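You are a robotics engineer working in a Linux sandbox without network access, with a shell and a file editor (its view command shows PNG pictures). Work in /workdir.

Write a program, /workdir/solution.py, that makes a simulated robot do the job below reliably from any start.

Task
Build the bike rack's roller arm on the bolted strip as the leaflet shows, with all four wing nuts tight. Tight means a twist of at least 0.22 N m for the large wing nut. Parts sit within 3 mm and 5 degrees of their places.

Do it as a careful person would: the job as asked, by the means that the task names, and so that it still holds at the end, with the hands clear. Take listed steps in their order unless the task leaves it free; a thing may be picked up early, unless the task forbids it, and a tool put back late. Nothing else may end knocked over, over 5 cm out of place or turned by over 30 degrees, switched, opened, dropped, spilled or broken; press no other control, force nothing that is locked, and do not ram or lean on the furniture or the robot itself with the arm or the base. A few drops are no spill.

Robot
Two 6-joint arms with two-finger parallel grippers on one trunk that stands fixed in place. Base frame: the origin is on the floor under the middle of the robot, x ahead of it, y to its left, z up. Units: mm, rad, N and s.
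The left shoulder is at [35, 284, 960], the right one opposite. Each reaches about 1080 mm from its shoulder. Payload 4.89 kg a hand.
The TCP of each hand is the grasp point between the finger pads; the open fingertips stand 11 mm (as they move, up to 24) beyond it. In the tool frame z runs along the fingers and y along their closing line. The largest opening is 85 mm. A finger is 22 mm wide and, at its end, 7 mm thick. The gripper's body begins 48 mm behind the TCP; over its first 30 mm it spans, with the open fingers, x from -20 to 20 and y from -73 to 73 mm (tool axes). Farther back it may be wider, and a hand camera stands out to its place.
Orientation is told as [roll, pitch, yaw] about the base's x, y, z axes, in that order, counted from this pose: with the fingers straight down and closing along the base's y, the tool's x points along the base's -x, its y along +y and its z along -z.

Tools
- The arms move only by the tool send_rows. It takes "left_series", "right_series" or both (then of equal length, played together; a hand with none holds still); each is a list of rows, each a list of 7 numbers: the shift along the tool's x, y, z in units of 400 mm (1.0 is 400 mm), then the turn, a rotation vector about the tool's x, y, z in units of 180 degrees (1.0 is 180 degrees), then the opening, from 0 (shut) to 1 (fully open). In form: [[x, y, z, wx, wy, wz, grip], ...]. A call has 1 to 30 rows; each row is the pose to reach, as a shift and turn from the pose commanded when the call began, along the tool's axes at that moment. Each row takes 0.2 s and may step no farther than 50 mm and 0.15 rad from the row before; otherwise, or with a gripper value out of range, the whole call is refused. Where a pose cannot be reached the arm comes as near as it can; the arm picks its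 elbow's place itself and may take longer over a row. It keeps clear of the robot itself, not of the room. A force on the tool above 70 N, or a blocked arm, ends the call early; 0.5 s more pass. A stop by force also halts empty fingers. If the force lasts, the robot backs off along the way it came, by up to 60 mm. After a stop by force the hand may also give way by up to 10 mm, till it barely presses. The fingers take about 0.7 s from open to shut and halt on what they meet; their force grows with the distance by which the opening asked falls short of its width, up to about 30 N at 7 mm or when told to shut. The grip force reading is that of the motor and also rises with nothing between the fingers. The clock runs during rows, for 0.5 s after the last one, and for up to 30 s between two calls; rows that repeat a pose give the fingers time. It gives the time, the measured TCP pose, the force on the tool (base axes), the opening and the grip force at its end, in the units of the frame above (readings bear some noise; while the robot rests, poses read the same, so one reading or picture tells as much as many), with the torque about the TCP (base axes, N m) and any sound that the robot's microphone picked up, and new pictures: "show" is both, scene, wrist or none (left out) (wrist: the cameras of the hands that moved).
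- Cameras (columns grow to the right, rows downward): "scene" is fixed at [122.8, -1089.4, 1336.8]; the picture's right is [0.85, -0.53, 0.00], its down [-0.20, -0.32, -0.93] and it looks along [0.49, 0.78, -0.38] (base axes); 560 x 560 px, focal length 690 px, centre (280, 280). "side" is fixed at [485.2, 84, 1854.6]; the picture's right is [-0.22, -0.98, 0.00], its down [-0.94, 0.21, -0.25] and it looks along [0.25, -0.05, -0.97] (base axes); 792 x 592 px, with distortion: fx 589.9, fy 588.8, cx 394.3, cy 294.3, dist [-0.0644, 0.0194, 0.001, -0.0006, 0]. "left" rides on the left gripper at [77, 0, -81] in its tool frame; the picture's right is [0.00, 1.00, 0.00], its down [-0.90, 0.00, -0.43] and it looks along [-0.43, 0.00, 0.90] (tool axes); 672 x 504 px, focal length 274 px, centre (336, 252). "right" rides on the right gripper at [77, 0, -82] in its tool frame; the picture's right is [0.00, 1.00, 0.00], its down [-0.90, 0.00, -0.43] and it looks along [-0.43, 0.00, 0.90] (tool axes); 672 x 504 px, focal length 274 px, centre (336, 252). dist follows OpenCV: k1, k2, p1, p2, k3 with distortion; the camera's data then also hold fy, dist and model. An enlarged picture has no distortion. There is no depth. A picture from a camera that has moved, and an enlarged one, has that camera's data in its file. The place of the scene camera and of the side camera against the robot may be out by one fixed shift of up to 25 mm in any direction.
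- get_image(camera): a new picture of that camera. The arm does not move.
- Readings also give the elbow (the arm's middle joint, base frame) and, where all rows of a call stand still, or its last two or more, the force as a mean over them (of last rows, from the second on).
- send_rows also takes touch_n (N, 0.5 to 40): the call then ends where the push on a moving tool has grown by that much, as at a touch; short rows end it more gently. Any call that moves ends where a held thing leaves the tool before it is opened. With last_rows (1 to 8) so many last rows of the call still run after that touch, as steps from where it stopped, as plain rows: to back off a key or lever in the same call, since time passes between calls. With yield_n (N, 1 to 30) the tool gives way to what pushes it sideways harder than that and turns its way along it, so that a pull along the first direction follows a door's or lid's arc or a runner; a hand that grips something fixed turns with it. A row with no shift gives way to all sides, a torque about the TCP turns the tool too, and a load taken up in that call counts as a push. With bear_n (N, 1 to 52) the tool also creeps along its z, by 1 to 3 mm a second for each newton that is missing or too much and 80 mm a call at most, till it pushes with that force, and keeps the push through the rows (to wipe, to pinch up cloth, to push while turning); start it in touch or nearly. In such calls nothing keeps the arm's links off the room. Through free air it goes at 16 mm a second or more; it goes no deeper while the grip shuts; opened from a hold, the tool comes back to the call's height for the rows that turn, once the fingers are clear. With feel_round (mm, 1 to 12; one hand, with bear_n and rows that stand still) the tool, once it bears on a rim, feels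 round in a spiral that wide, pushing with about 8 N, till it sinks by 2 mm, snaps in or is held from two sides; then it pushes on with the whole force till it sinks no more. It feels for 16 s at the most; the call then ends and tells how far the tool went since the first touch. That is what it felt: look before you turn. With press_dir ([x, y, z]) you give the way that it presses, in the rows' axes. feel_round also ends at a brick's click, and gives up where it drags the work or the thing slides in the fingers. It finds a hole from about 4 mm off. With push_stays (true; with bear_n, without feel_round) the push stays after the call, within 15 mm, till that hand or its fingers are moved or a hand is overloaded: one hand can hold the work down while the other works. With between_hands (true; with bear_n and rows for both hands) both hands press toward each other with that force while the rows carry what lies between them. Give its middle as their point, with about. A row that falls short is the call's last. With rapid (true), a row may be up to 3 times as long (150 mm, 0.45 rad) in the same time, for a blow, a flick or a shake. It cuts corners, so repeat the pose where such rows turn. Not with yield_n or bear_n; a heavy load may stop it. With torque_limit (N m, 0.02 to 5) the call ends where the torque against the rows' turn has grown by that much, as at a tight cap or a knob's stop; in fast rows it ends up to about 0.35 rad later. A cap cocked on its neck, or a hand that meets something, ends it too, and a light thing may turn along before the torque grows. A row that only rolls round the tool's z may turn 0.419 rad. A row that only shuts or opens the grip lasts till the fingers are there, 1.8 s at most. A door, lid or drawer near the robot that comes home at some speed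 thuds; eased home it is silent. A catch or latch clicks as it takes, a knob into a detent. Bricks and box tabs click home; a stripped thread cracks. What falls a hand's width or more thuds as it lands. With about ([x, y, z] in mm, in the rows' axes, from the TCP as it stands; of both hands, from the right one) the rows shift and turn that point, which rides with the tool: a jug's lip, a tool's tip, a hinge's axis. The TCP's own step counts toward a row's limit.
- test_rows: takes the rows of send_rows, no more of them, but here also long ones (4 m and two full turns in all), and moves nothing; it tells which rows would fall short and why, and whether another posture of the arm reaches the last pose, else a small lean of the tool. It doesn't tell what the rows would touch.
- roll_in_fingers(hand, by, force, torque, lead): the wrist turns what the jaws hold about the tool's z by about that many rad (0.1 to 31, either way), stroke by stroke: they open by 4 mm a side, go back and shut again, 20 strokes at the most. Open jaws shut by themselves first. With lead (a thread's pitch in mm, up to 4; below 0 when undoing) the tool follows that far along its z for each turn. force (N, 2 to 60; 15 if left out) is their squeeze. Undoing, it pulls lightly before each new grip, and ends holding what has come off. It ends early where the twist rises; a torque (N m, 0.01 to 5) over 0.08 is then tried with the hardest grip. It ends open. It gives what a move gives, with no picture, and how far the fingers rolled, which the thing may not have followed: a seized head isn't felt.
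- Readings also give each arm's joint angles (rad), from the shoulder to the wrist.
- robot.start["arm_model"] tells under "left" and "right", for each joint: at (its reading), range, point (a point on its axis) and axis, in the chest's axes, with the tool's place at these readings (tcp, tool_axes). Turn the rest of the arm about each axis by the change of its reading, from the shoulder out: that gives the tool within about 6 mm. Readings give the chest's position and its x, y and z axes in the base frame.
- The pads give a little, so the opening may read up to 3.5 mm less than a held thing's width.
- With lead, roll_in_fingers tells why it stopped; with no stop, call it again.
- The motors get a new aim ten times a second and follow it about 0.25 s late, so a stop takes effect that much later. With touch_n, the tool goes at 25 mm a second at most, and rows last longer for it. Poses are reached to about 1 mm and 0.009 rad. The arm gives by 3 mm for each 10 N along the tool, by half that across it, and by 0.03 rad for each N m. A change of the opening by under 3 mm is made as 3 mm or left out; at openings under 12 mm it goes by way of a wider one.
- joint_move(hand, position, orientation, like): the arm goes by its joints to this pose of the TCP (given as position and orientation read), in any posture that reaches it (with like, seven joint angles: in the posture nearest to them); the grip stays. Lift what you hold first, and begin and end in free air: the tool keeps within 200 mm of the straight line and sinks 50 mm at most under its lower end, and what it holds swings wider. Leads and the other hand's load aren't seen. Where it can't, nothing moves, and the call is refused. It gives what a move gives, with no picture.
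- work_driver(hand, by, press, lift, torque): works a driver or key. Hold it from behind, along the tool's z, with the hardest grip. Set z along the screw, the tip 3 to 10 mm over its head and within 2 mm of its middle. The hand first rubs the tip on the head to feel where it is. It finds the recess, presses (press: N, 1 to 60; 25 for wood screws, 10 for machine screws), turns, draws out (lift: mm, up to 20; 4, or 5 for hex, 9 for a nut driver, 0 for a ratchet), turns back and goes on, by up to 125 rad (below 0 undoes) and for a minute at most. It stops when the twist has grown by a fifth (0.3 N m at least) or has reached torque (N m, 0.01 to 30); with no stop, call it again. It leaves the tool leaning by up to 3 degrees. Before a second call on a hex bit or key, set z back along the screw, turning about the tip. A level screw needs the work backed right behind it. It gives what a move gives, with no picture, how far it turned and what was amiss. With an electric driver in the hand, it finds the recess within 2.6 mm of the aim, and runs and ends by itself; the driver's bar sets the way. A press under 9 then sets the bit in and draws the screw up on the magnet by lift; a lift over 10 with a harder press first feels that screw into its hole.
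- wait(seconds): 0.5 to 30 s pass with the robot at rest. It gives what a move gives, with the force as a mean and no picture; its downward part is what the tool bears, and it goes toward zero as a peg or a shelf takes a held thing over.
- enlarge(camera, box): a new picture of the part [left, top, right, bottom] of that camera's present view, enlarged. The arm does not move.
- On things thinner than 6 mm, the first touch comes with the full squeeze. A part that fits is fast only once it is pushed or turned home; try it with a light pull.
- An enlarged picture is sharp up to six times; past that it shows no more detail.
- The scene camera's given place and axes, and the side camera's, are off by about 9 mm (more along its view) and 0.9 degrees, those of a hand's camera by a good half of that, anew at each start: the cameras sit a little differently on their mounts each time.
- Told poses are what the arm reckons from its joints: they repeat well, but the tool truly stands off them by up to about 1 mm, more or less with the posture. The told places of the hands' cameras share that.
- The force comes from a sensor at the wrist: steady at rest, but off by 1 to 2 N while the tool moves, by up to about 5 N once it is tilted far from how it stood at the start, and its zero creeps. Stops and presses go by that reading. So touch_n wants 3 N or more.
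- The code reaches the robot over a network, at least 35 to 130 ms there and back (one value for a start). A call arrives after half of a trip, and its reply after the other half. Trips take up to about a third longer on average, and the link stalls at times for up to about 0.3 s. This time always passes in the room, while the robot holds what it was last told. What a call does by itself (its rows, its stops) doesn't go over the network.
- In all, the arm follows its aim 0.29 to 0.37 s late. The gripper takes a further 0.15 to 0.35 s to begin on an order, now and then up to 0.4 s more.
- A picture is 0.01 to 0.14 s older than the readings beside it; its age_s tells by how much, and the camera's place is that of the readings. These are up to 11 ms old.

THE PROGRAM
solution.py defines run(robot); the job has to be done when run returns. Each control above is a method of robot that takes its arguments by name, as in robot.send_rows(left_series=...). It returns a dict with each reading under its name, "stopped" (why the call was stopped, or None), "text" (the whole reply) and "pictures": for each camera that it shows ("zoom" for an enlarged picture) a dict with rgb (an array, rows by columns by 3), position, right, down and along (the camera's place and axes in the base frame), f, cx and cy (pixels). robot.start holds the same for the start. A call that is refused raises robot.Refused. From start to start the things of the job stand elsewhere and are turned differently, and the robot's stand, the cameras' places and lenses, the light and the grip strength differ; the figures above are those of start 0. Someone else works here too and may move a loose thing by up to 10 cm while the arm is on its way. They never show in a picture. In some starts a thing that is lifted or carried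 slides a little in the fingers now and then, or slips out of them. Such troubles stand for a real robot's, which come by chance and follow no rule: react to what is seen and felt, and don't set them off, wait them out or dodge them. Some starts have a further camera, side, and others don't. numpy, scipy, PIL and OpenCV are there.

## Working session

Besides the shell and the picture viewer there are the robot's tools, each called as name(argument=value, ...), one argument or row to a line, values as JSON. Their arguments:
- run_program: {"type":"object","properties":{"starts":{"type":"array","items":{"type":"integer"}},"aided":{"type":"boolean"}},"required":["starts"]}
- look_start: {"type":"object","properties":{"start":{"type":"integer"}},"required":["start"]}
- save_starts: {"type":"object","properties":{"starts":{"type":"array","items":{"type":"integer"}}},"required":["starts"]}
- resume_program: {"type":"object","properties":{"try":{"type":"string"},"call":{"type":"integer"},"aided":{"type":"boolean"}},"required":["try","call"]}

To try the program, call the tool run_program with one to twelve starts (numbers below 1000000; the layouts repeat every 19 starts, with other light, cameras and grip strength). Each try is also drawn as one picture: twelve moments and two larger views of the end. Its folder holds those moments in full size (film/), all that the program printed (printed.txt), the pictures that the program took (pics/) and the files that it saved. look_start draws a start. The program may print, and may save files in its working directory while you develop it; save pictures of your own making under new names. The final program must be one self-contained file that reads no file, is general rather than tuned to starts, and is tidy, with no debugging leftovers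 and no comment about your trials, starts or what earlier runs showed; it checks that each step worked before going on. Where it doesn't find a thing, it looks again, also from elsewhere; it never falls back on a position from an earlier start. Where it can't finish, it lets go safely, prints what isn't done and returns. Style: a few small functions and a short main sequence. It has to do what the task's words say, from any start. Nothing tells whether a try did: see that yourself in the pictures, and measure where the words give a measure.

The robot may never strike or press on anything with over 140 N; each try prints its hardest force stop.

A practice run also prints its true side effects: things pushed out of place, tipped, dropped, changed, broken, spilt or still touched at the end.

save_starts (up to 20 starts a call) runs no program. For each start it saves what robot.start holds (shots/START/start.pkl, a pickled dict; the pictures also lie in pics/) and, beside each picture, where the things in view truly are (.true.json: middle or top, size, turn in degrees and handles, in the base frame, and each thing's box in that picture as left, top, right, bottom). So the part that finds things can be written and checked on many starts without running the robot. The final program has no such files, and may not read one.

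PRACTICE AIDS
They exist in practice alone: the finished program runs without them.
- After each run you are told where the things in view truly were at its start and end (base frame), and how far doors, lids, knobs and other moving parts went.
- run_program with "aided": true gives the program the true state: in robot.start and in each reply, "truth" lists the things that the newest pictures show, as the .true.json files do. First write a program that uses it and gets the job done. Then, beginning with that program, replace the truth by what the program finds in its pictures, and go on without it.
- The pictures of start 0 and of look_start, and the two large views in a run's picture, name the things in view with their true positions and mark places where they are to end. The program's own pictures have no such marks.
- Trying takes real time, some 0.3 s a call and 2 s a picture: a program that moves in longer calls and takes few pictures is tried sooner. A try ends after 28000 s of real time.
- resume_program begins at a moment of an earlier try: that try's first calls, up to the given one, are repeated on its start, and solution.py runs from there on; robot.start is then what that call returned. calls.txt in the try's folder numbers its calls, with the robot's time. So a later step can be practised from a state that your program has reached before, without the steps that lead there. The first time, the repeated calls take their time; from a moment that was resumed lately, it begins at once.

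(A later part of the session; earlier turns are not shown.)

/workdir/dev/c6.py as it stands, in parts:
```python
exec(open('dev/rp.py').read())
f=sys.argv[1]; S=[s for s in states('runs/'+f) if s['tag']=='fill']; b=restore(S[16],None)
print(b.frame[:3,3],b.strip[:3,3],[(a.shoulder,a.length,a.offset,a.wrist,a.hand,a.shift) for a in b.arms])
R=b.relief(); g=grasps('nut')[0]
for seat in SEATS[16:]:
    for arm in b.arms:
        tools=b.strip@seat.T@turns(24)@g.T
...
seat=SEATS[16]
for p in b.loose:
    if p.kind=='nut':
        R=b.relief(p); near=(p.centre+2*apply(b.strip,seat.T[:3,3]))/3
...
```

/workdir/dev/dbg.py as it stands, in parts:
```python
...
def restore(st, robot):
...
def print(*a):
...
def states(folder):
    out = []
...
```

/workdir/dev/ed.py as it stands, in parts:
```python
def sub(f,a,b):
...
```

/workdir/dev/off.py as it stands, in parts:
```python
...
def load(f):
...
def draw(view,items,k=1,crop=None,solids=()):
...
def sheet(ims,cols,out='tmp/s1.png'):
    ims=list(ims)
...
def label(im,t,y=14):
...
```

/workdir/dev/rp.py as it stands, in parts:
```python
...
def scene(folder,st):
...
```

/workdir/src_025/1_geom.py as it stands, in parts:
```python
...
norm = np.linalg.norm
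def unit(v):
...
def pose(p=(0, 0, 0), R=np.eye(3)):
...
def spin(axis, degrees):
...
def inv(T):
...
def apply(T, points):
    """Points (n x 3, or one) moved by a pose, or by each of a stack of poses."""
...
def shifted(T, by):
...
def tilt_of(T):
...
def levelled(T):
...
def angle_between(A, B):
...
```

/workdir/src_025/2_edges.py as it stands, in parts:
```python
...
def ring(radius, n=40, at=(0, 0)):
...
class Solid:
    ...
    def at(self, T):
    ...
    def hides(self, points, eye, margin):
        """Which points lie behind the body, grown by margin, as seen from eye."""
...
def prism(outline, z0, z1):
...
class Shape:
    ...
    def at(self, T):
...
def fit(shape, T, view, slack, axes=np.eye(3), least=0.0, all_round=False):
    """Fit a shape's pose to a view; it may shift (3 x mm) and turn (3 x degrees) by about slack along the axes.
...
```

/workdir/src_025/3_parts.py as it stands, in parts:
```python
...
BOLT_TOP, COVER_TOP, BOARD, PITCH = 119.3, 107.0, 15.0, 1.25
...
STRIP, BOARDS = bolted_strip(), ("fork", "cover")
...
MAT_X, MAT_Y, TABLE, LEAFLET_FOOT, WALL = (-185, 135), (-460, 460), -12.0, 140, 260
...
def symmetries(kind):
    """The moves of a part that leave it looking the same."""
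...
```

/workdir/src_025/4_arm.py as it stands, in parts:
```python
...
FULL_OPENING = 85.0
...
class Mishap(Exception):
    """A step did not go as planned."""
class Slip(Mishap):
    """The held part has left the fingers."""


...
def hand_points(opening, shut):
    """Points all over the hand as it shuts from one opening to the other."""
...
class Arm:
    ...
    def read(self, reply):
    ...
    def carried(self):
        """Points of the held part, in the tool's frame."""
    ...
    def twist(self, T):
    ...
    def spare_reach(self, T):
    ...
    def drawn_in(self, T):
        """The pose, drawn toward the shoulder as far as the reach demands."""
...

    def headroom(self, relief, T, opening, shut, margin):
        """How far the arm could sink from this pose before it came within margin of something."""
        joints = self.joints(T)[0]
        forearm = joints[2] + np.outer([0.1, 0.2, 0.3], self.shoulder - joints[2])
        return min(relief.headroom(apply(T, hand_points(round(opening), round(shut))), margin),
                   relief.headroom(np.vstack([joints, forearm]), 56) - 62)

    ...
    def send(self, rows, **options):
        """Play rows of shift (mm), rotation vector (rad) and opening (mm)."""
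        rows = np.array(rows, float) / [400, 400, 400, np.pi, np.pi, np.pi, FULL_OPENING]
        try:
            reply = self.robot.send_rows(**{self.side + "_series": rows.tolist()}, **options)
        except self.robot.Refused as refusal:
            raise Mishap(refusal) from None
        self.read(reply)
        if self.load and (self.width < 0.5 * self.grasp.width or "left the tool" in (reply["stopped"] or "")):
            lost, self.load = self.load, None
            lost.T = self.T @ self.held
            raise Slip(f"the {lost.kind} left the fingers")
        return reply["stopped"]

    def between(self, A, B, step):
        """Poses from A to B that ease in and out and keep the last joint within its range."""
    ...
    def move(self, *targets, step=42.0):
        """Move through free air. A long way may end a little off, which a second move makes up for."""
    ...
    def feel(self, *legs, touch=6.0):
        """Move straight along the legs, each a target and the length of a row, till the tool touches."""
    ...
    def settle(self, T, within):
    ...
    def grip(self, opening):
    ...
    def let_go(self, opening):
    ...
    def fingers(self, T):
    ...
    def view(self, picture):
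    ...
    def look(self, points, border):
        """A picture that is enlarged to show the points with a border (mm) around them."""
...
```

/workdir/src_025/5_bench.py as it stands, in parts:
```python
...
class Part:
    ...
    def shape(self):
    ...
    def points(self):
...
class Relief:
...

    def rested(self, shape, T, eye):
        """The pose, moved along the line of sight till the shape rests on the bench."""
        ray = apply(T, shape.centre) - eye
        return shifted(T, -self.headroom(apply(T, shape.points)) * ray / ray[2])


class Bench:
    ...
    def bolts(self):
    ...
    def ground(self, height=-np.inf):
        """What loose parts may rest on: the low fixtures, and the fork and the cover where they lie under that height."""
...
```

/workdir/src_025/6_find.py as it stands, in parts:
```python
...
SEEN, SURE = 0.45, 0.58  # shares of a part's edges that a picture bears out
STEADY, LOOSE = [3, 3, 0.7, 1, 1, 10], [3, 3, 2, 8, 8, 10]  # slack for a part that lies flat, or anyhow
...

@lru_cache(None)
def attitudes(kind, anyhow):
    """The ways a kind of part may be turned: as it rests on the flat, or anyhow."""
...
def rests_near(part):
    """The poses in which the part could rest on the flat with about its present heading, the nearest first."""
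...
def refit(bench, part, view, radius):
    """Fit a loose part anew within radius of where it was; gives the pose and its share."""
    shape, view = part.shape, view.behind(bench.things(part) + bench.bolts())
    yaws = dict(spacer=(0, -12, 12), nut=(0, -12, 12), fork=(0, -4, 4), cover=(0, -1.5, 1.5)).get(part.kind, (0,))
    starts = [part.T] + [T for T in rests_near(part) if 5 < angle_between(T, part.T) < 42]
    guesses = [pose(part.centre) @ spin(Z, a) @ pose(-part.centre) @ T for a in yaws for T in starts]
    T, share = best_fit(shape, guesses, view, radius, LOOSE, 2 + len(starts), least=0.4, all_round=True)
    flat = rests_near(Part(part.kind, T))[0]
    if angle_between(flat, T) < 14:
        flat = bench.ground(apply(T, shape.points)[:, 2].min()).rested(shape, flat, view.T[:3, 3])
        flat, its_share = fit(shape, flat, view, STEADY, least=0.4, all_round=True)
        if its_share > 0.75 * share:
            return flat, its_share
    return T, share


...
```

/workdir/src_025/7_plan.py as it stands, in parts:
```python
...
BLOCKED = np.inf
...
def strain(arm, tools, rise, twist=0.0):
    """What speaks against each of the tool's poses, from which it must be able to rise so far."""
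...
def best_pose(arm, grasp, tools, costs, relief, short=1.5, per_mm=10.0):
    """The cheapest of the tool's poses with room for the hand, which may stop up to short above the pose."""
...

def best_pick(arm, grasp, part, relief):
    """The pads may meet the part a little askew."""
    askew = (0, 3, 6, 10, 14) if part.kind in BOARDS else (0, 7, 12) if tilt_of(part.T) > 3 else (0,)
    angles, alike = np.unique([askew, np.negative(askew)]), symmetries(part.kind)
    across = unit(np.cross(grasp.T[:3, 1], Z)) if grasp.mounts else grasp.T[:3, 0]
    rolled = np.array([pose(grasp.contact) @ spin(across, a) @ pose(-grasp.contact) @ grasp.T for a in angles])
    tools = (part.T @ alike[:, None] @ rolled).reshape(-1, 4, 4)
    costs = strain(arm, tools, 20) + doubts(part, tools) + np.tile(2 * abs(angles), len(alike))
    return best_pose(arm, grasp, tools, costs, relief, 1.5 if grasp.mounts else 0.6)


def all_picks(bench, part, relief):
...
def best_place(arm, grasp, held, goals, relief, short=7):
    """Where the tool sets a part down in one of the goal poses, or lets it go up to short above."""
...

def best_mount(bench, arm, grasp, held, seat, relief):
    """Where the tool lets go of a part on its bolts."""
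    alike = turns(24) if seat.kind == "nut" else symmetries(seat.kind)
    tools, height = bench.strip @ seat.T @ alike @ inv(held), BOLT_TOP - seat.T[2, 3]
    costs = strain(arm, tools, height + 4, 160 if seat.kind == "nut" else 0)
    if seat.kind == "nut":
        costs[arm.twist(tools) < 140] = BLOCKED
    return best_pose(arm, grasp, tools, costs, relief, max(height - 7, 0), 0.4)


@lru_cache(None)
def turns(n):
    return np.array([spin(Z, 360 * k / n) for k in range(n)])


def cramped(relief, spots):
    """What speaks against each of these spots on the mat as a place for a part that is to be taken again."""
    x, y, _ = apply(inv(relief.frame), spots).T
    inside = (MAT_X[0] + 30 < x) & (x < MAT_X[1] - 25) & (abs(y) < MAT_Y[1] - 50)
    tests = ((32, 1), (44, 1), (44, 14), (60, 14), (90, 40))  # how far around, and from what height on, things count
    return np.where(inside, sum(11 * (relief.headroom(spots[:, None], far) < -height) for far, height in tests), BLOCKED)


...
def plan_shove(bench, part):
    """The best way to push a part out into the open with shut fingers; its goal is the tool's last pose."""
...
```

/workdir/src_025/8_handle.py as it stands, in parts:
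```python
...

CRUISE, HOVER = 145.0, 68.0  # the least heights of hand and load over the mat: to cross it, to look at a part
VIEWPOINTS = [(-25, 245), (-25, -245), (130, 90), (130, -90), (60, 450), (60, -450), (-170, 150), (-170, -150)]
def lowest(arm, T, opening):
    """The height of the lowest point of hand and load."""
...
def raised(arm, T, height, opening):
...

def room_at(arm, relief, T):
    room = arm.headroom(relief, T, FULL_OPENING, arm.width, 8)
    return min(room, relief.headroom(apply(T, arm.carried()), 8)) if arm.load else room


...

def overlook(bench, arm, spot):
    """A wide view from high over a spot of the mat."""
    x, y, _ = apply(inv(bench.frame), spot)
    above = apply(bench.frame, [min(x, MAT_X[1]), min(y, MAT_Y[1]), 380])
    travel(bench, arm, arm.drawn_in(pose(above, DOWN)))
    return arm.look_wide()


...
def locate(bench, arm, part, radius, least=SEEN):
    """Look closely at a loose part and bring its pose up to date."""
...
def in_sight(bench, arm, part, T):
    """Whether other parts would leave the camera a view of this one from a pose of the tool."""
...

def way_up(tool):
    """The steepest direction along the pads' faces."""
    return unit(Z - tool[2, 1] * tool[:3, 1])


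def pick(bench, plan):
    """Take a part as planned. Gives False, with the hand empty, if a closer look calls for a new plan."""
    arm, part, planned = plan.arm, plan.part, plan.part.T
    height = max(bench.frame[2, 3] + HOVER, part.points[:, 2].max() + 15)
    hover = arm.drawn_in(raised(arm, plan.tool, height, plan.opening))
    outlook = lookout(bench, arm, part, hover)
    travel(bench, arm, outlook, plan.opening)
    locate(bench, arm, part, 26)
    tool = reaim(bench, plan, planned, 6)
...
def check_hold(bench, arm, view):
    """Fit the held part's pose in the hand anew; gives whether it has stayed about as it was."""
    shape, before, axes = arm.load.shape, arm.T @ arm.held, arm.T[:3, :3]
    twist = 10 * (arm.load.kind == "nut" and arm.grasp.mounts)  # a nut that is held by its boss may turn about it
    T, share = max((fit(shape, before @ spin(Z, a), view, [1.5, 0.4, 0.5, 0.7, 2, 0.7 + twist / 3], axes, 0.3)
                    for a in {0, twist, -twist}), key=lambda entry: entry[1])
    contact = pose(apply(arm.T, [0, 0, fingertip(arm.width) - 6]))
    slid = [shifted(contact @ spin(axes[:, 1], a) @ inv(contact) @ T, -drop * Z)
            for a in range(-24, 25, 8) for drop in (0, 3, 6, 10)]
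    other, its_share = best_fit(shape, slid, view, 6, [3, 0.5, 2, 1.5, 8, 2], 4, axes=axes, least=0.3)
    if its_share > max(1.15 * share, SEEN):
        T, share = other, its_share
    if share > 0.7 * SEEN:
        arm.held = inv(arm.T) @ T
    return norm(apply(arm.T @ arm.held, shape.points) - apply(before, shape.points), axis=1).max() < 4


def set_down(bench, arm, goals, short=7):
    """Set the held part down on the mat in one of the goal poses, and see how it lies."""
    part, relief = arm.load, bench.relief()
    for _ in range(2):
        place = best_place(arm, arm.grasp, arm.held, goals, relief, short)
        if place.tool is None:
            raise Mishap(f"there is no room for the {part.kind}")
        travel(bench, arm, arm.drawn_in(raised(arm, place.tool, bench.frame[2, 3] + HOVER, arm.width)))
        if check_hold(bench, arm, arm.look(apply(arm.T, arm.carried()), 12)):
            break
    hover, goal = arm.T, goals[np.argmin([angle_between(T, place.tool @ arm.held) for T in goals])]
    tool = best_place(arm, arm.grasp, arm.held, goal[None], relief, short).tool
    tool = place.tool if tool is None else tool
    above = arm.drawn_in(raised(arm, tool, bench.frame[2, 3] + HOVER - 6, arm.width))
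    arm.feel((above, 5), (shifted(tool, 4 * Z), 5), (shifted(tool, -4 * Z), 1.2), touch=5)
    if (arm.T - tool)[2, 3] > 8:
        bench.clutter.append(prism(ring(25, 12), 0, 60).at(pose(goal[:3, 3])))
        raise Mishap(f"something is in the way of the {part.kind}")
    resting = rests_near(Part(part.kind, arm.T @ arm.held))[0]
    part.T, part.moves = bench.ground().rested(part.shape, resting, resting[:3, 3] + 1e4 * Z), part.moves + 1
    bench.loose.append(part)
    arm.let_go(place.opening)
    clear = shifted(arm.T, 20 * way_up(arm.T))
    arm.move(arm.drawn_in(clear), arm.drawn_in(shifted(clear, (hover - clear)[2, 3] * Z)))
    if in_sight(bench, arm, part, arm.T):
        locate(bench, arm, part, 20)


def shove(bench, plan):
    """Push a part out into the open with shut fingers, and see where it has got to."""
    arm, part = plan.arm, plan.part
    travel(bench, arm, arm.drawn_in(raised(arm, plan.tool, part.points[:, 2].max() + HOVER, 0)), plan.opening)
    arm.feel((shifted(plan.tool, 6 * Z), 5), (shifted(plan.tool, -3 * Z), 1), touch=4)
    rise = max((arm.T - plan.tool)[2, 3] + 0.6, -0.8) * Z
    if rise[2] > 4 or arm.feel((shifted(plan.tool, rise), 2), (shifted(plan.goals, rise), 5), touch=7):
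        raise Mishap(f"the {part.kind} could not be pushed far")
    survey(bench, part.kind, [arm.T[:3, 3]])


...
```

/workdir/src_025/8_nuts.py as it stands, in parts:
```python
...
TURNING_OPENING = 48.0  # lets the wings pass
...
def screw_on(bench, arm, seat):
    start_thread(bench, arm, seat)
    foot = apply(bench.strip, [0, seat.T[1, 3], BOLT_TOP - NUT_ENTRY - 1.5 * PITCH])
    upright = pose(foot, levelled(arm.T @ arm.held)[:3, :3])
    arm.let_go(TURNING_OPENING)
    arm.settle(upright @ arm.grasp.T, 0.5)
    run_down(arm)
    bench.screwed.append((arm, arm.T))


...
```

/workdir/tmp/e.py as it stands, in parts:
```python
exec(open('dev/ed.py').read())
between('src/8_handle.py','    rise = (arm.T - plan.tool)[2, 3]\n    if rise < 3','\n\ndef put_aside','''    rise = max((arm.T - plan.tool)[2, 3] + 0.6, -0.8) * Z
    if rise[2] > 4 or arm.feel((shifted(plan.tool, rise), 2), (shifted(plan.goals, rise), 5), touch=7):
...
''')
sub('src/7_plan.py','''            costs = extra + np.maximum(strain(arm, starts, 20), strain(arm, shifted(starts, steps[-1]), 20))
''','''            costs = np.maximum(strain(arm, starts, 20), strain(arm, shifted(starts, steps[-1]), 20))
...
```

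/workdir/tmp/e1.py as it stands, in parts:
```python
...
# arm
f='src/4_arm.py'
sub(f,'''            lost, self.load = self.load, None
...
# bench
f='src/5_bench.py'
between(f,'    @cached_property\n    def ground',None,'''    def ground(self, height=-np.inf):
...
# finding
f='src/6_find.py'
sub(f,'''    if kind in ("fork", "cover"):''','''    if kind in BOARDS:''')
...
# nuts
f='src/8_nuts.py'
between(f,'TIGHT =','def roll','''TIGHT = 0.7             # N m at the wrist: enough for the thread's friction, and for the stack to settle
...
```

```bash
cd /workdir; cat > tmp/e11.py <<'E'
exec(open('dev/ed.py').read())
# 1 lean
sub('src/4_arm.py','''    def headroom(self, relief, T, opening, shut, margin):''','''    def leaned_in(self, T, point, degrees):
        """The pose, leaned about a point toward the shoulder, which lengthens the reach."""
        return pose(point) @ spin(unit(np.cross(Z, self.shoulder - point)), degrees) @ pose(-point) @ T

    def headroom(self, relief, T, opening, shut, margin):''')
between('src/7_plan.py','def best_mount(','@lru_cache(None)\ndef turns(','''def best_mount(bench, arm, grasp, held, seat, relief):
    """Where the tool lets go of a part on its bolts. A round part may lean a little, if the reach demands it."""
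    nut, goal, height = seat.kind == "nut", bench.strip @ seat.T, BOLT_TOP - seat.T[2, 3]
    upright = goal @ (turns(24) if nut else symmetries(seat.kind)) @ inv(held)
    for lean in [0] if seat.kind in BOARDS else range(5 if nut else 3):
        tools = arm.leaned_in(upright, goal[:3, 3], lean)
        costs = strain(arm, tools, height + 4, 160 * nut) + 25 * lean
        costs[nut & (arm.twist(tools) < 140)] = BLOCKED
        plan = best_pose(arm, grasp, tools, costs, relief, max(height - 7, 0), 0.4)
        if plan.tool is not None:
            break
    return plan


''')
sub('src/8_nuts.py','''    upright = pose(foot, levelled(arm.T @ arm.held)[:3, :3])
    arm.let_go(TURNING_OPENING)
    arm.settle(upright @ arm.grasp.T, 0.5)
''','''    nut = pose(foot, levelled(arm.T @ arm.held)[:3, :3])
    tools = [arm.leaned_in(nut @ arm.grasp.T, apply(nut, arm.grasp.contact), lean) for lean in range(5)]
    arm.let_go(TURNING_OPENING)
    arm.settle(next((T for T in tools if arm.spare_reach(T) > 0), tools[-1]), 0.5)
''')
# 2 turned in the fingers
sub('src/4_arm.py','''        if self.load and (self.width < 0.5 * self.grasp.width or "left the tool" in (reply["stopped"] or "")):
            lost, self.load = self.load, None
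            lost.T = self.T @ self.held
            raise Slip(f"the {lost.kind} left the fingers")
        return reply["stopped"]
''','''        if self.load and (self.width < 0.65 * self.grasp.width - 1 or "left the tool" in (reply["stopped"] or "")):
            self.slipped()
        return reply["stopped"]

    def slipped(self):
        """The part is out of its grasp. The fingers may have caught it again, turned in an unknown way."""
        part, self.load = self.load, None
        part.T, part.share = self.T @ self.held, 0.0
        self.grip(0)
        if self.width > 1:
            self.load, self.grasp = part, replace(self.grasp, width=self.width)
        raise Slip(f"the {part.kind} {'turned in' if self.load else 'left'} the fingers")
''')
sub('src/4_arm.py','''    """The held part has left the fingers."""''','''    """The held part has slipped in the fingers, or out of them."""''')
# 3 low carry
between('src/8_handle.py','def room_at(','def overlook(','''def room_at(arm, relief, T, margin=8):
    room = arm.headroom(relief, T, FULL_OPENING, arm.width, margin)
    return min(room, relief.headroom(apply(T, arm.carried()), margin)) if arm.load else room


def carrying_height(bench):
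    """Just over the loose parts, so that a load that slips does not fall far."""
    return 10 + max([bench.frame[2, 3] + 25] + [part.points[:, 2].max() for part in bench.loose])


def low_way(bench, arm, relief, target):
    """The two ends of the first stretch toward a target, as far as a load can stay low; else no poses."""
    height = carrying_height(bench)
    up = arm.drawn_in(raised(arm, arm.T, height, arm.width))
    over = arm.drawn_in(shifted(target, (height - lowest(arm, target, arm.width)) * Z))
    way = list(itertools.takewhile(lambda T: room_at(arm, relief, T, 24) > 6, arm.between(up, over, 20)))
    return [up, way[-1]] if way else []


def travel(bench, arm, target, opening=None):
    """Rise, cross over whatever stands in between, and come down at the target."""
    for other in bench.arms:
        if other is not arm and norm((other.T - other.home)[:3, 3]) > 20:
            travel(bench, other, other.home)
    relief = bench.relief()
    way = [arm.T] + (low_way(bench, arm, relief, target) if arm.load else [])
    least, margin = (carrying_height(bench), 16) if arm.load else (bench.frame[2, 3] + CRUISE, 8)
    for height in np.arange(least, bench.frame[2, 3] + CRUISE + 200, 25):
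        up, over = (arm.drawn_in(raised(arm, T, height, arm.width)) for T in (way[-1], target))
        if min(room_at(arm, relief, T, margin) for T in arm.between(up, over, 30)) > 6:
            break
    if opening is not None:
        arm.move(up)
        arm.asked = opening
    arm.move(*way, up, over, target)


''')
sub('src/8_handle.py','''# the least heights of hand and load over the mat: to cross it, to look at a part''','''# the least heights of the empty hand over the mat: to cross it, to look at a part''')
sub('src/7_plan.py','''    return np.where(inside, sum(11 * (relief.headroom(spots[:, None], far) < -height) for far, height in tests), BLOCKED)
''','''    crowded = sum(11 * (relief.headroom(spots[:, None], far) < -height) for far, height in tests)
    return np.where(inside, crowded + 0.5 * (85 - np.minimum(x - MAT_X[0], MAT_Y[1] - abs(y))).clip(0), BLOCKED)
''')
# 4 set_down
sub('src/8_handle.py','''    if share > 0.7 * SEEN:
        arm.held = inv(arm.T) @ T
''','''    if share > 0.7 * SEEN:
        arm.held = inv(arm.T) @ T
''')
between('src/8_handle.py','def set_down(','def shove(','''def set_down(bench, arm, goals, short=7):
    """Set the held part down on the mat in one of the goal poses, and see how it lies."""
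    part, relief, height = arm.load, bench.relief(), carrying_height(bench)
    place = best_place(arm, arm.grasp, arm.held, goals, relief, short)
    if place.tool is None:
        raise Mishap(f"there is no room for the {part.kind}")
    travel(bench, arm, arm.drawn_in(raised(arm, place.tool, height, arm.width)))
    check_hold(bench, arm, arm.look(apply(arm.T, arm.carried()), 12))
    goal = goals[np.argmin([angle_between(T, place.tool @ arm.held) for T in goals])]
    tool = best_place(arm, arm.grasp, arm.held, goal[None], relief, short).tool
    if tool is None:
        tool = shifted(place.tool, max(0, -relief.headroom(apply(place.tool, arm.carried()))) * Z)
    above = arm.drawn_in(raised(arm, tool, height - 6, arm.width))
    arm.feel((above, 5), (shifted(tool, 4 * Z), 5), (shifted(tool, -4 * Z), 1.2), touch=5)
    if (arm.T - tool)[2, 3] > 8 and part.share:
        bench.clutter.append(prism(ring(25, 12), 0, 60).at(pose(goal[:3, 3])))
        raise Mishap(f"something is in the way of the {part.kind}")
    resting = rests_near(Part(part.kind, arm.T @ arm.held))[0]
    part.T, part.moves = bench.ground().rested(part.shape, resting, resting[:3, 3] + 1e4 * Z), part.moves + 1
    bench.loose.append(part)
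    arm.let_go(place.opening)
    clear = shifted(arm.T, 20 * way_up(arm.T))
    arm.move(arm.drawn_in(clear), arm.drawn_in(raised(arm, clear, bench.frame[2, 3] + HOVER, arm.width)))
    if in_sight(bench, arm, part, arm.T):
        locate(bench, arm, part, 20)


''')
# 5 ground snap
sub('src/5_bench.py','''    def rested(self, shape, T, eye):''','''    def rested(self, shape, T, eye, margin=0):''')
sub('src/5_bench.py','''-self.headroom(apply(T, shape.points)) * ray''','''-self.headroom(apply(T, shape.points), margin) * ray''')
sub('src/6_find.py','''        flat = bench.ground(apply(T, shape.points)[:, 2].min()).rested(shape, flat, view.T[:3, 3])
        flat, its_share = fit(shape, flat, view, STEADY, least=0.4, all_round=True)
''','''        ground = bench.ground(apply(T, shape.points)[:, 2].min())
        rests = (ground.rested(shape, flat, view.T[:3, 3], margin) for margin in (0, -4))  # on a step, or next to it
        flat, its_share = max((fit(shape, rest, view, STEADY, least=0.4, all_round=True) for rest in rests),
                              key=lambda entry: entry[1])
''')
# 6 own body in the way
sub('src/7_plan.py','''def best_pick(arm, grasp, part, relief):
''','''def way_up(tool):
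    """The steepest direction along the pads' faces."""
    return unit(Z - tool[2, 1] * tool[:3, 1])


def fouls(part, grasp, tool):
    """Whether the hand would run into the part itself on its way down to the tool's pose."""
    hand = apply(tool, hand_points(round(grasp.width) + 8, round(grasp.width) + 8))
    return any(solid.hides(hand, tool[:3, 3] + 1e4 * way_up(tool), 0).any() for solid in part.shape.at(part.T))


def best_pick(arm, grasp, part, relief):
''')
sub('src/7_plan.py','''    return best_pose(arm, grasp, tools, costs, relief, 1.5 if grasp.mounts else 0.6)
''','''    if part.kind == "fork" and tilt_of(part.T) > 10:
        costs[[cost < BLOCKED and fouls(part, grasp, tool) for cost, tool in zip(costs, tools)]] = BLOCKED
    return best_pose(arm, grasp, tools, costs, relief, 1.5 if grasp.mounts else 0.6)
''')
between('src/8_handle.py','def way_up(','def pick(','')
E
python3 tmp/e11.py && bash dev/mk.sh dev/dbg.py && cat dev/off.py | head -30; export OMP_NUM_THREADS=1; timeout 300 python3 dev/c6.py 025_start124
```

```text
# offline helpers
import glob, json, sys, os, pickle, time
for _f in sorted(glob.glob('/workdir/src/[0-9]*.py')): exec(compile(open(_f).read(),_f,'exec'))
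np.set_printoptions(precision=2,suppress=True,linewidth=170)
def told_pose(p): return pose(p["position"], Rotation.from_matrix(np.c_[p["right"],p["down"],p["along"]]).as_matrix())
def heading(v): return np.degrees(np.arctan2(v[1], v[0]))
def load(f):
    p=json.load(open(f[:-4]+'.json')); p['rgb']=cv2.imread(f)[:,:,::-1].copy(); return p
def draw(view,items,k=1,crop=None,solids=()):
    im=cv2.resize(view.rgb[:,:,::-1].clip(0,255).astype(np.uint8),None,fx=k,fy=k,interpolation=cv2.INTER_CUBIC); U=[]
    for s in solids:
        uv=(view.project(s.corners)+0.5)*k-0.5; n=len(uv)//2
        for a in (uv[:n],uv[n:]): cv2.polylines(im,[(a*16).astype(np.int32)],True,(255,255,0),1,cv2.LINE_AA,4)
    for s,T in items:
        _,uv,_,_=view.visible_edges(s,T); U.append(uv)
        for u in (uv+0.5)*k-0.5: cv2.circle(im,tuple((u*16).astype(int)),14,(255,0,255),-1,cv2.LINE_AA,4)
    if crop:
        U=np.vstack(U)*k
        if len(U)==0: U=np.array([[336*k,252*k]])
        c=(U.min(0)+U.max(0))/2; r=max((U.max(0)-U.min(0)).max()*0.65,30)
        im=cv2.resize(cv2.getRectSubPix(im,(int(2*r),int(2*r)),tuple(map(float,c))),(crop,crop),interpolation=cv2.INTER_AREA)
    return im
def sheet(ims,cols,out='tmp/s1.png'):
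    ims=list(ims)
    while len(ims)%cols: ims.append(np.zeros_like(ims[0]))
    cv2.imwrite(out,np.vstack([np.hstack(ims[i:i+cols]) for i in range(0,len(ims),cols)]))
def label(im,t,y=14):
    cv2.putText(im,t,(3,y),0,0.45,(0,0,0),3); cv2.putText(im,t,(3,y),0,0.45,(0,255,255),1); return im
COVER={0:(920,-15),1:(870,-165),2:(820,-165),3:(820,-65),4:(920,-15),5:(770,-65),6:(770,-65),7:(920,-15),8:(920,35),9:(820,-115),10:(970,-15),11:(870,-15),12:(870,-65),13:(820,-15),14:(920,-165),15:(820,-15),16:(920,-115),17:(920,-165),18:(870,-115)}
HAVE=[0,1,2,3,4,5,7,8,9,10,11,13,14,15,17,18]
[870.12 -14.99 752.19] [871.77 -14.92 752.25] [(array([ 60. , 420.1, 959.9]), np.float64(817.0213286892804), np.float64(-133.96526000000003), np.float64(100.04450999999997), np.float64(242.05636329814445), array([0., 0., 0.])), (array([  60. , -419.9,  959.9]), np.float64(816.9349409396452), np.float64(134.05859), np.float64(100.00267000000008), np.float64(242.12286745424524), array([ 0.65, -0.69, -0.45]))]
45.0 left spare 2.6 -0.3 -4.3 mount 45.074795425161994
45.0 right spare -24.8 -27.5 -31.4 mount inf
-45.0 left spare -38.7 -41.4 -45.3 mount inf
-45.0 right spare 15.6 12.7 8.6 mount 15.212140345071528
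141.5 left spare 38.7 35.7 31.5 mount 15.020837711623821
141.5 right spare -75.4 -78.0 -81.7 mount inf
-141.5 left spare -90.1 -92.6 -96.3 mount inf
-141.5 right spare 50.6 47.5 43.2 mount 15.223844522996016
[-159.  -48.    8.] [([-84.0, 150.0], 27, np.float64(inf)), ([-62.0, 275.0], 27, np.float64(49.4778925323081)), ([-84.0, -275.0], 30, np.float64(inf)), ([-106.0, -125.0], 31, np.float64(48.080554404725255)), ([-62.0, 350.0], 34, np.float64(49.38412209603861)), ([-128.0, 200.0], 35, np.float64(49.162112883214434)), ([70.0, 25.0], 36, np.float64(inf)), ([70.0, -325.0], 37, np.float64(inf))]
[-112. -399.    8.] [([-84.0, -275.0], 19, np.float64(inf)), ([-106.0, -125.0], 25, np.float64(48.080554404725255)), ([70.0, -325.0], 26, np.float64(inf)), ([-84.0, -350.0], 26, np.float64(inf)), ([-106.0, -200.0], 28, np.float64(inf)), ([70.0, -250.0], 31, np.float64(inf)), ([70.0, -25.0], 37, np.float64(inf)), ([92.0, -150.0], 38, np.float64(inf))]
[  -3. -450.    8.] [([-84.0, -275.0], 19, np.float64(inf)), ([70.0, -325.0], 23, np.float64(inf)), ([-106.0, -125.0], 27, np.float64(48.080554404725255)), ([70.0, -250.0], 28, np.float64(inf)), ([-106.0, -200.0], 29, np.float64(inf)), ([92.0, -150.0], 34, np.float64(inf)), ([70.0, -25.0], 36, np.float64(inf)), ([-128.0, -325.0], 39, np.float64(inf))]
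[ -79. -449.    8.] [([-84.0, -275.0], 18, np.float64(inf)), ([70.0, -325.0], 24, np.float64(inf)), ([-106.0, -125.0], 25, np.float64(48.080554404725255)), ([-106.0, -200.0], 28, np.float64(inf)), ([70.0, -250.0], 29, np.float64(inf)), ([92.0, -150.0], 36, np.float64(inf)), ([70.0, -25.0], 37, np.float64(inf)), ([-128.0, -325.0], 38, np.float64(inf))]
```

```bash
cd /workdir; cat > dev/t1.py <<'E'
# travel paths of loaded arms in a logged run
exec(open('dev/rp.py').read())
S=states('runs/'+sys.argv[1])
for i,s in enumerate(S):
    if s['tag']=='hold' and S[i-1]['tag']=='locate':
        b=restore(s,None); arm=b.arms[s['side']=='right']; target=arm.T
        arm.T=restore(S[i-1],None).arms[s['side']=='right'].T
        out=[]
        def move(*T,**k): out.extend(T)
        arm.move=move; t=time.time(); travel(b,arm,target); t=time.time()-t
        F=inv(b.frame); poses=[arm.T]
        for T in out:
            if T is out[-1] or norm((T - poses[-1])[:3, 3]) > 3 or angle_between(T, poses[-1]) > 1: poses+=arm.between(poses[-1],T,42)
        R=b.relief(); room=min(room_at(arm,R,T,4) for T in poses[3:])
        print(arm.load.kind,'%.1fs'%t,'rows',len(poses),'room %.0f'%room,' '.join('(%.0f,%.0f|%.0f)'%(*apply(F,T[:3,3])[:2],lowest(arm,T,arm.width)-b.frame[2,3]) for T in out))
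E
export OMP_NUM_THREADS=1; timeout 500 python3 dev/t1.py 025_start120; timeout 500 python3 dev/t1.py 025_start124
```

```text
flange 0.0s rows 16 room 13 (-56,334|-3) (-56,334|70) (-5,225|70) (-5,225|120) (30,150|135) (30,150|135)
flange 0.0s rows 11 room 19 (61,154|0) (61,154|70) (55,149|70) (55,149|145) (20,121|145) (20,121|138)
flange 0.1s rows 26 room 10 (-180,310|0) (-180,310|70) (-54,41|70) (-54,41|145) (22,-120|145) (22,-120|138)
roller 0.0s rows 11 room 15 (-70,110|2) (-70,110|120) (18,148|137) (18,148|137)
roller 0.1s rows 21 room 17 (-125,166|1) (-125,166|41) (-58,24|41) (-58,24|141) (18,-136|141) (18,-136|137)
flange 0.0s rows 19 room 15 (68,451|0) (68,451|41) (34,250|41) (34,250|116) (20,163|138) (20,163|138)
flange 0.1s rows 30 room 18 (-180,435|-0) (-180,435|41) (-75,151|41) (-75,151|141) (30,-133|141) (30,-133|138)
spacer 0.1s rows 18 room 9 (-114,-187|1) (-114,-187|41) (-80,-126|41) (-80,-126|116) (19,50|137) (19,50|137)
spacer 0.0s rows 16 room 16 (76,-282|0) (76,-282|41) (58,-208|41) (58,-208|91) (18,-39|138) (18,-39|138)
fork 0.1s rows 23 room 22 (104,330|7) (104,330|41) (78,265|41) (78,265|141) (-43,-38|141) (-43,-38|132)
spacer 0.1s rows 23 room 16 (83,-354|0) (83,-354|41) (64,-237|41) (64,-237|116) (18,51|137) (18,51|137)
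spacer 0.1s rows 23 room 17 (76,-445|0) (76,-445|37) (48,-252|37) (48,-252|137) (17,-39|137) (17,-39|137)
cover 0.0s rows 7 room 18 (100,0|67) (100,0|85) (38,41|133) (38,41|133)
washer 0.1s rows 23 room 15 (-2,-290|9) (-2,-290|35) (-1,-271|35) (-1,-271|135) (8,135|135) (8,135|134)
washer 0.1s rows 22 room 15 (-1,-345|9) (-1,-345|35) (1,-275|35) (1,-275|135) (7,53|136) (7,53|136)
washer 0.1s rows 21 room 15 (-1,-400|9) (-1,-400|35) (2,-276|35) (2,-276|135) (7,-38|136) (7,-38|136)
washer 0.1s rows 21 room 12 (-0,-240|8) (-0,-240|35) (2,-229|35) (2,-229|110) (22,-135|134) (22,-135|134)
nut 0.1s rows 48 room 35 (-148,49|1) (-148,49|35) (-147,52|35) (-147,52|85) (-119,188|85) (-119,188|67)
nut 0.1s rows 41 room 18 (-125,181|0) (-125,181|35) (-91,144|35) (-91,144|110) (-8,53|138) (-8,53|138)
nut 0.0s rows 22 room 30 (-109,-284|-0) (-109,-284|35) (-115,-216|31) (-115,-216|110) (-118,-188|110) (-118,-188|68)
nut 0.0s rows 8 room 30 (-80,-129|1) (-80,-129|60) (-128,-174|68) (-128,-174|68)
nut 0.1s rows 33 room 13 (-129,-175|0) (-129,-175|35) (-118,-162|35) (-118,-162|85) (-6,-38|137) (-6,-38|137)
nut 0.0s rows 19 room 31 (-151,-367|-0) (-151,-367|35) (-142,-182|33) (-142,-182|35) (-141,-163|67) (-141,-163|67)
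nut 0.1s rows 41 room 20 (-147,-155|0) (-147,-155|35) (-126,-113|35) (-126,-113|135) (-9,134|139) (-9,134|139)
nut 0.1s rows 23 room -1717 (142,-254|-4) (142,-254|135) (-143,-177|135) (-143,-177|67)
nut 0.1s rows 46 room 13 (-132,-177|0) (-132,-177|35) (-126,-175|35) (-126,-175|85) (-7,-134|137) (-7,-134|137)
flange 0.0s rows 15 room 14 (-33,307|1) (-33,307|70) (-18,258|70) (-18,258|120) (22,120|138) (22,120|138)
flange 0.1s rows 27 room 10 (-165,324|2) (-165,324|70) (-104,149|69) (-104,149|120) (9,-171|136) (9,-171|136)
roller 0.0s rows 12 room 15 (-76,79|1) (-76,79|69) (-64,88|69) (-64,88|119) (20,147|137) (20,147|137)
roller 0.1s rows 22 room 17 (-135,198|2) (-135,198|41) (-58,31|41) (-58,31|141) (18,-136|141) (18,-136|137)
flange 0.0s rows 19 room 14 (49,448|-0) (49,448|41) (30,248|41) (30,248|116) (22,163|138) (22,163|138)
flange 0.1s rows 29 room 26 (-116,430|0) (-116,430|41) (-91,237|36) (-91,237|91) (-43,-128|138) (-43,-128|138)
spacer 0.1s rows 58 room 17 (51,-234|-0) (51,-234|41) (45,-213|39) (45,-213|141) (-26,66|141) (-26,66|138)
spacer 0.1s rows 18 room 10 (49,-351|-0) (49,-351|41) (38,-252|41) (38,-252|116) (16,-59|138) (16,-59|138)
fork 0.1s rows 20 room 23 (102,332|6) (102,332|41) (68,262|41) (68,262|141) (-40,41|141) (-40,41|132)
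spacer 0.0s rows 19 room 10 (121,-280|0) (121,-280|41) (108,-247|41) (108,-247|91) (5,13|138) (5,13|138)
spacer 0.1s rows 21 room 17 (86,-415|-0) (86,-415|37) (55,-256|37) (55,-256|112) (14,-59|138) (17,-58|138)
cover 0.0s rows 13 room 16 (99,-35|4) (99,-35|135) (-39,-76|135) (-39,-76|132)
washer 0.2s rows 63 room 15 (1,-240|8) (1,-240|35) (-1,-220|32) (-1,-220|135) (-26,147|135) (-26,147|134)
washer 0.1s rows 25 room 16 (3,-290|9) (3,-290|35) (3,-267|35) (3,-267|135) (-8,25|135) (-8,25|133)
washer 0.1s rows 18 room 15 (1,-345|8) (1,-345|35) (2,-275|35) (2,-275|135) (5,-53|135) (5,-53|135)
washer 0.0s rows 16 room 12 (1,-400|9) (1,-400|35) (3,-285|35) (3,-285|85) (6,-149|135) (6,-149|135)
nut 0.0s rows 15 room 34 (-103,-406|0) (-103,-406|35) (-125,-180|35) (-125,-180|35) (-125,-180|68) (-125,-180|68)
nut 0.0s rows 19 room 60 (-156,-59|-0) (-156,-59|60) (-125,180|68) (-125,180|68)
nut 0.0s rows 34 room 29 (-14,-459|-2) (-14,-459|35) (-81,-280|35) (-81,-280|35) (-81,-280|69) (-81,-280|69)
nut 0.0s rows 30 room 15 (-87,-462|-1) (-87,-462|35) (72,-331|35) (72,-331|35) (72,-331|67) (72,-331|67)
nut 0.0s rows 31 room 34 (-133,186|1) (-133,186|35) (-126,170|35) (-126,170|35) (-126,170|68) (-126,170|68)
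nut 0.1s rows 31 room 34 (-135,-187|1) (-135,-187|35) (-146,-145|35) (-146,-145|35) (-146,-145|68) (-146,-145|68)
nut 0.0s rows 10 room 35 (-71,-275|-0) (-71,-275|35) (-125,-255|35) (-125,-255|35) (-125,-255|68) (-125,-255|68)
nut 0.0s rows 19 room 35 (-137,-249|1) (-137,-249|35) (-133,-249|35) (-133,-249|35) (-133,-249|67) (-133,-249|67)
nut 0.0s rows 10 room 35 (-134,-242|1) (-134,-242|35) (-134,-252|35) (-134,-252|35) (-134,-252|67) (-134,-252|67)
nut 0.0s rows 31 room 34 (-134,163|-0) (-134,163|35) (-124,180|35) (-124,180|35) (-124,180|68) (-124,180|68)
nut 0.1s rows 56 room 28 (72,-312|1) (72,-312|35) (67,-335|35) (67,-335|35) (67,-335|66) (67,-335|66)
nut 0.0s rows 31 room 34 (-155,-140|1) (-155,-140|35) (-147,-155|35) (-147,-155|35) (-147,-155|68) (-147,-155|68)
nut 0.0s rows 19 room 34 (-122,-261|0) (-122,-261|35) (-125,-245|35) (-125,-245|35) (-125,-245|68) (-125,-245|68)
nut 0.0s rows 10 room 35 (75,-334|1) (75,-334|35) (66,-329|35) (66,-329|35) (66,-329|67) (66,-329|67)
nut 0.0s rows 31 room 34 (-134,186|1) (-134,186|35) (-126,170|35) (-126,170|35) (-126,170|69) (-126,170|69)
nut 0.0s rows 31 room 34 (-157,-162|1) (-157,-162|35) (-147,-145|35) (-147,-145|35) (-147,-145|68) (-147,-145|68)
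nut 0.0s rows 31 room 34 (-134,-239|1) (-134,-239|35) (-126,-256|35) (-126,-256|35) (-126,-256|68) (-126,-256|68)
nut 0.0s rows 31 room 34 (64,-314|1) (64,-314|35) (73,-331|35) (73,-331|35) (73,-331|68) (73,-331|68)
nut 0.0s rows 31 room 34 (-134,164|0) (-134,164|35) (-125,180|35) (-125,180|35) (-125,180|68) (-125,180|68)
nut 0.0s rows 12 room 35 (-137,174|1) (-137,174|35) (-132,170|35) (-132,170|35) (-132,170|68) (-132,170|68)
nut 0.0s rows 10 room 35 (-127,165|1) (-127,165|35) (-133,172|35) (-133,172|35) (-133,172|67) (-133,172|67)
nut 0.0s rows 27 room 34 (-131,188|0) (-131,188|35) (-125,170|35) (-125,170|35) (-125,170|68) (-125,170|68)
```

```bash
cd /workdir; grep -n "PRINT" runs/025_start125/log.txt | head; awk '$1>=385' runs/025_start125/log.txt | grep -v "roll\|shut\|feel\|settle" | cut -c1-220 | tail -50; cat dev/v5.py
```

```text
234: 293  638.7 PRINT Trying again: the nut is not where it was.
309: 417 1083.0 PRINT Trying again: the fingers missed the nut.
337: 473 1313.4 PRINT Trying again: the nut left the fingers.
369: 534 1552.9 PRINT Trying again: the nut left the fingers.
494: 727 2119.9 PRINT Trying again: the fingers missed the nut.
498: 737 2157.8 PRINT Trying again: no nut can be taken.
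507: 752 2206.0 PRINT Trying again: no nut can be taken.
517: 772 2262.8 PRINT Trying again: the fingers missed the nut.
531: 803 2390.9 PRINT Trying again: the fingers missed the nut.
537: 819 2465.9 PRINT Trying again: no nut can be taken.
 670 1978.1   locate nut 26 0.72 d[-0.9 -0.5  0.8] a[ 1.1 -1.1  0.1] at [-125.8 -180.8   11.4] r1 e89
 672 1982.5   locate nut 7 0.74 d[ 0.4  0.4 -0.6] a[-0.4  0.6  0.1] at [-125.4 -180.4   10.8] r0 e90
 674 1985.4   picked True w 16.70 of 16.50
 677 1994.9   hold True tight 0.72 broad 0.73 d[-0.6  0.1 -0.1] a[-0.3  1.4  0.4] w 16.70
 677 1994.9   bolts 0.83 d[5.3 0.1 0. ] a[-0.  -0.   0.2] total d[ 0.8 -1.1 -1. ] a[ 0.  -0.   1.7]
 680 2002.8   started held [-0.2  0.2 27.3] tilt 0.79
 716 2097.2   tighten True by 56.0 calls 12 M 0.73 zero -0.02
 717 2098.9 === seat 19 nut [-141.5  110. ] cpu 925 18:32:49
 717 2098.9 pick nut right cost 279 tilt 18 twist 59 open 26 grasp 5 relay
 721 2109.5   locate nut 26 0.64 d[-0.1 -5.4 -0.4] a[-1.5  1.   1. ] at [-198.3 -415.2    2.9] r-20 e1
 723 2113.9   locate nut 7 0.68 d[-0.4 -0.5 -0.5] a[-0.5  0.5 -0.5] at [-198.7 -415.7    2.4] r-20 e1
 727 2119.9 PRINT Trying again: the fingers missed the nut.
 732 2124.5 stock 8.0s lacks ['nut'] clutter 10 nu0.50
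 732 2124.5 odd 28.6s nut
 737 2157.8 stock 0.2s lacks [] clutter 12 nu0.80
 737 2157.8 PRINT Trying again: no nut can be taken.
 742 2161.7 stock 2.2s lacks ['nut'] clutter 10 nu0.47
 742 2161.7 odd 27.7s nut
 747 2195.0 stock 0.2s lacks [] clutter 12 nu0.66/86
 747 2195.0 pick nut right cost 263 tilt 22 twist 56 open 26 grasp 5 relay
 750 2201.4   locate nut 26 0.66 d[-1.8 -2.3 -0.1] a[3.4 2.3 0.7] at [-198.1 -414.7    2.4] r-20 e-0
 752 2206.0   locate nut 7 0.80 d[ 0.7  0.4 -4.9] a[ 0.9 -0.5 -0.4] at [-197.4 -414.3   -2.5] r-19 e-0
 752 2206.0   picked False w 25.90 of 11.70
 752 2206.0 PRINT Trying again: no nut can be taken.
 757 2211.3 stock 2.4s lacks ['nut'] clutter 11 nu0.51
 757 2211.3 odd 28.2s nut
 762 2244.6 stock 0.2s lacks [] clutter 13 nu0.70/87
 762 2244.6 pick nut right cost 296 tilt 24 twist 59 open 22 grasp 5 relay
 765 2251.0   locate nut 26 0.61 d[-2.  -1.4  3.3] a[3.9 1.3 0. ] at [-198.5 -414.3    3. ] r-19 e-0
 767 2255.8   locate nut 7 0.62 d[-1.4 -0.8  1.1] a[-1.3  1.6 -2.9] at [-200.  -415.2    4.1] r-21 e0
 772 2262.8 PRINT Trying again: the fingers missed the nut.
 777 2267.6 stock 7.9s lacks ['nut'] clutter 13 nu0.57/57
 777 2267.6 odd 27.6s nut
 782 2300.9 stock 4.5s lacks ['nut'] clutter 16 nu0.51/51
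 782 2300.9 odd 35.9s nut
 787 2334.0 stock 4.6s lacks ['nut'] clutter 11 nu0.51/51
 787 2334.0 odd 25.8s nut
 792 2368.4 stock 0.2s lacks [] clutter 13 nu0.60/52
 792 2368.4 pick nut right cost 279 tilt 40 twist -118 open 26 grasp 6 relay
 796 2378.8   locate nut 26 0.66 d[-0.2 -0.6 -2.1] a[0.8 0.6 0.6] at [-206.1 -411.8   -2.1] r10 e-37
 798 2384.0   locate nut 7 0.82 d[-0.  -1.2 -2.6] a[-2.5 -1.4 -0.4] at [-206.1 -413.1   -4.7] r9 e-40
 803 2390.9 PRINT Trying again: the fingers missed the nut.
 809 2399.7 stock 2.6s lacks ['nut'] clutter 10 nu0.54/47
 809 2399.7 odd 28.9s nut
 814 2433.0 stock 4.2s lacks ['nut'] clutter 12 nu0.58/47
 814 2433.0 odd 33.7s nut
 819 2465.9 stock 0.2s lacks [] clutter 13 nu0.58/47
 819 2465.9 PRINT Trying again: no nut can be taken.
 819 2465.9 PRINT Not done: no nut could be put on. Still to do: nut.
 821 2472.2 END
# v5.py folder:call ... wide views with loose parts drawn
exec(open('dev/rp.py').read())
ims=[]
for a in sys.argv[1:]:
    f,c=a.split(':'); folder='runs/'+f; S=states(folder); c=int(c)
    st=[s for s in S if s['call']==c and s['tag'] in('stock','odd')][-1]
    nxt=S[[id(s) for s in S].index(id(st))+1]
    b=restore(nxt,None); b0=restore(st,None); arm=min(b0.arms,key=lambda a:norm((a.T@a.eye-st['view'])[:3,3]))
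    v=wide(folder,c,st['view'],arm)
    im=draw(v,[(p.shape,p.T) for p in b.loose]); im=cv2.resize(im,(800,600),interpolation=cv2.INTER_AREA); ims.append(label(im,a))
sheet(ims,2 if len(ims)>1 else 1)
```

```bash
cd /workdir; cat > dev/t2.py <<'E'
# redo logged locates with the present code
exec(open('dev/rp.py').read())
folder='runs/'+sys.argv[1]; ims=[]
for s in states(folder):
    if s['tag']=='locate' and str(s['call']) in sys.argv[2:]:
        b,arm,v=scene(folder,s); p=b.loose[s['index']]; old=p.T,p.share; p.T=s['before']
        p.T,p.share=refit(b,p,v,s['radius'])
        print(s['call'],'old %.2f'%old[1],apply(inv(b.frame),apply(old[0],p.shape.centre)),'new %.2f'%p.share,apply(inv(b.frame),p.centre),'axis',p.T[:3,2],'span',p.T[:3,1])
        R=b.relief(p); P=all_picks(b,p,R); print('   picks',[(q.arm.side[0],round(q.cost),round(q.grasp.width)) for q in P[:6]],'shove',plan_shove(b,p).cost)
        ims.append(label(draw(v,[(p.shape,p.T)],crop=400),str(s['call'])))
sheet(ims,4)
E
export OMP_NUM_THREADS=1; timeout 500 python3 dev/t2.py 025_start125 721 723 750 752 765 767 796 798
```

```text
721 old 0.64 [-198.33 -415.23    2.94] new 0.71 [-197.39 -414.27   -3.59] axis [-0.8   0.6   0.01] span [ 0.57  0.76 -0.32]
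   picks [] shove inf
723 old 0.68 [-198.7  -415.71    2.43] new 0.81 [-197.47 -414.23   -3.94] axis [-0.78  0.62  0.01] span [ 0.59  0.75 -0.31]
   picks [] shove inf
750 old 0.66 [-198.15 -414.71    2.38] new 0.69 [-197.23 -414.08   -3.82] axis [-0.8   0.6   0.01] span [ 0.57  0.76 -0.32]
   picks [] shove inf
752 old 0.80 [-197.43 -414.28   -2.53] new 0.82 [-197.23 -414.17   -4.17] axis [-0.78  0.62  0.01] span [ 0.59  0.75 -0.31]
   picks [] shove inf
765 old 0.61 [-198.53 -414.34    3.  ] new 0.71 [-197.75 -414.23   -3.36] axis [-0.79  0.62  0.  ] span [ 0.59  0.75 -0.31]
   picks [] shove inf
767 old 0.62 [-199.97 -415.17    4.14] new 0.80 [-197.59 -414.3    -3.84] axis [-0.78  0.63  0.02] span [ 0.59  0.75 -0.3 ]
   picks [] shove inf
796 old 0.66 [-206.06 -411.84   -2.09] new 0.66 [-206.06 -411.84   -2.09] axis [-0.55  0.57 -0.61] span [0.61 0.77 0.18]
   picks [('r', 38, 12), ('r', 39, 12), ('r', 50, 40), ('r', 57, 40), ('r', 60, 40), ('r', 62, 40)] shove inf
798 old 0.82 [-206.07 -413.06   -4.71] new 0.82 [-206.07 -413.06   -4.71] axis [-0.53  0.55 -0.64] span [0.61 0.78 0.16]
   picks [('r', 48, 12), ('r', 49, 12), ('r', 80, 40), ('r', 90, 40), ('r', 97, 40), ('r', 103, 40)] shove inf
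```

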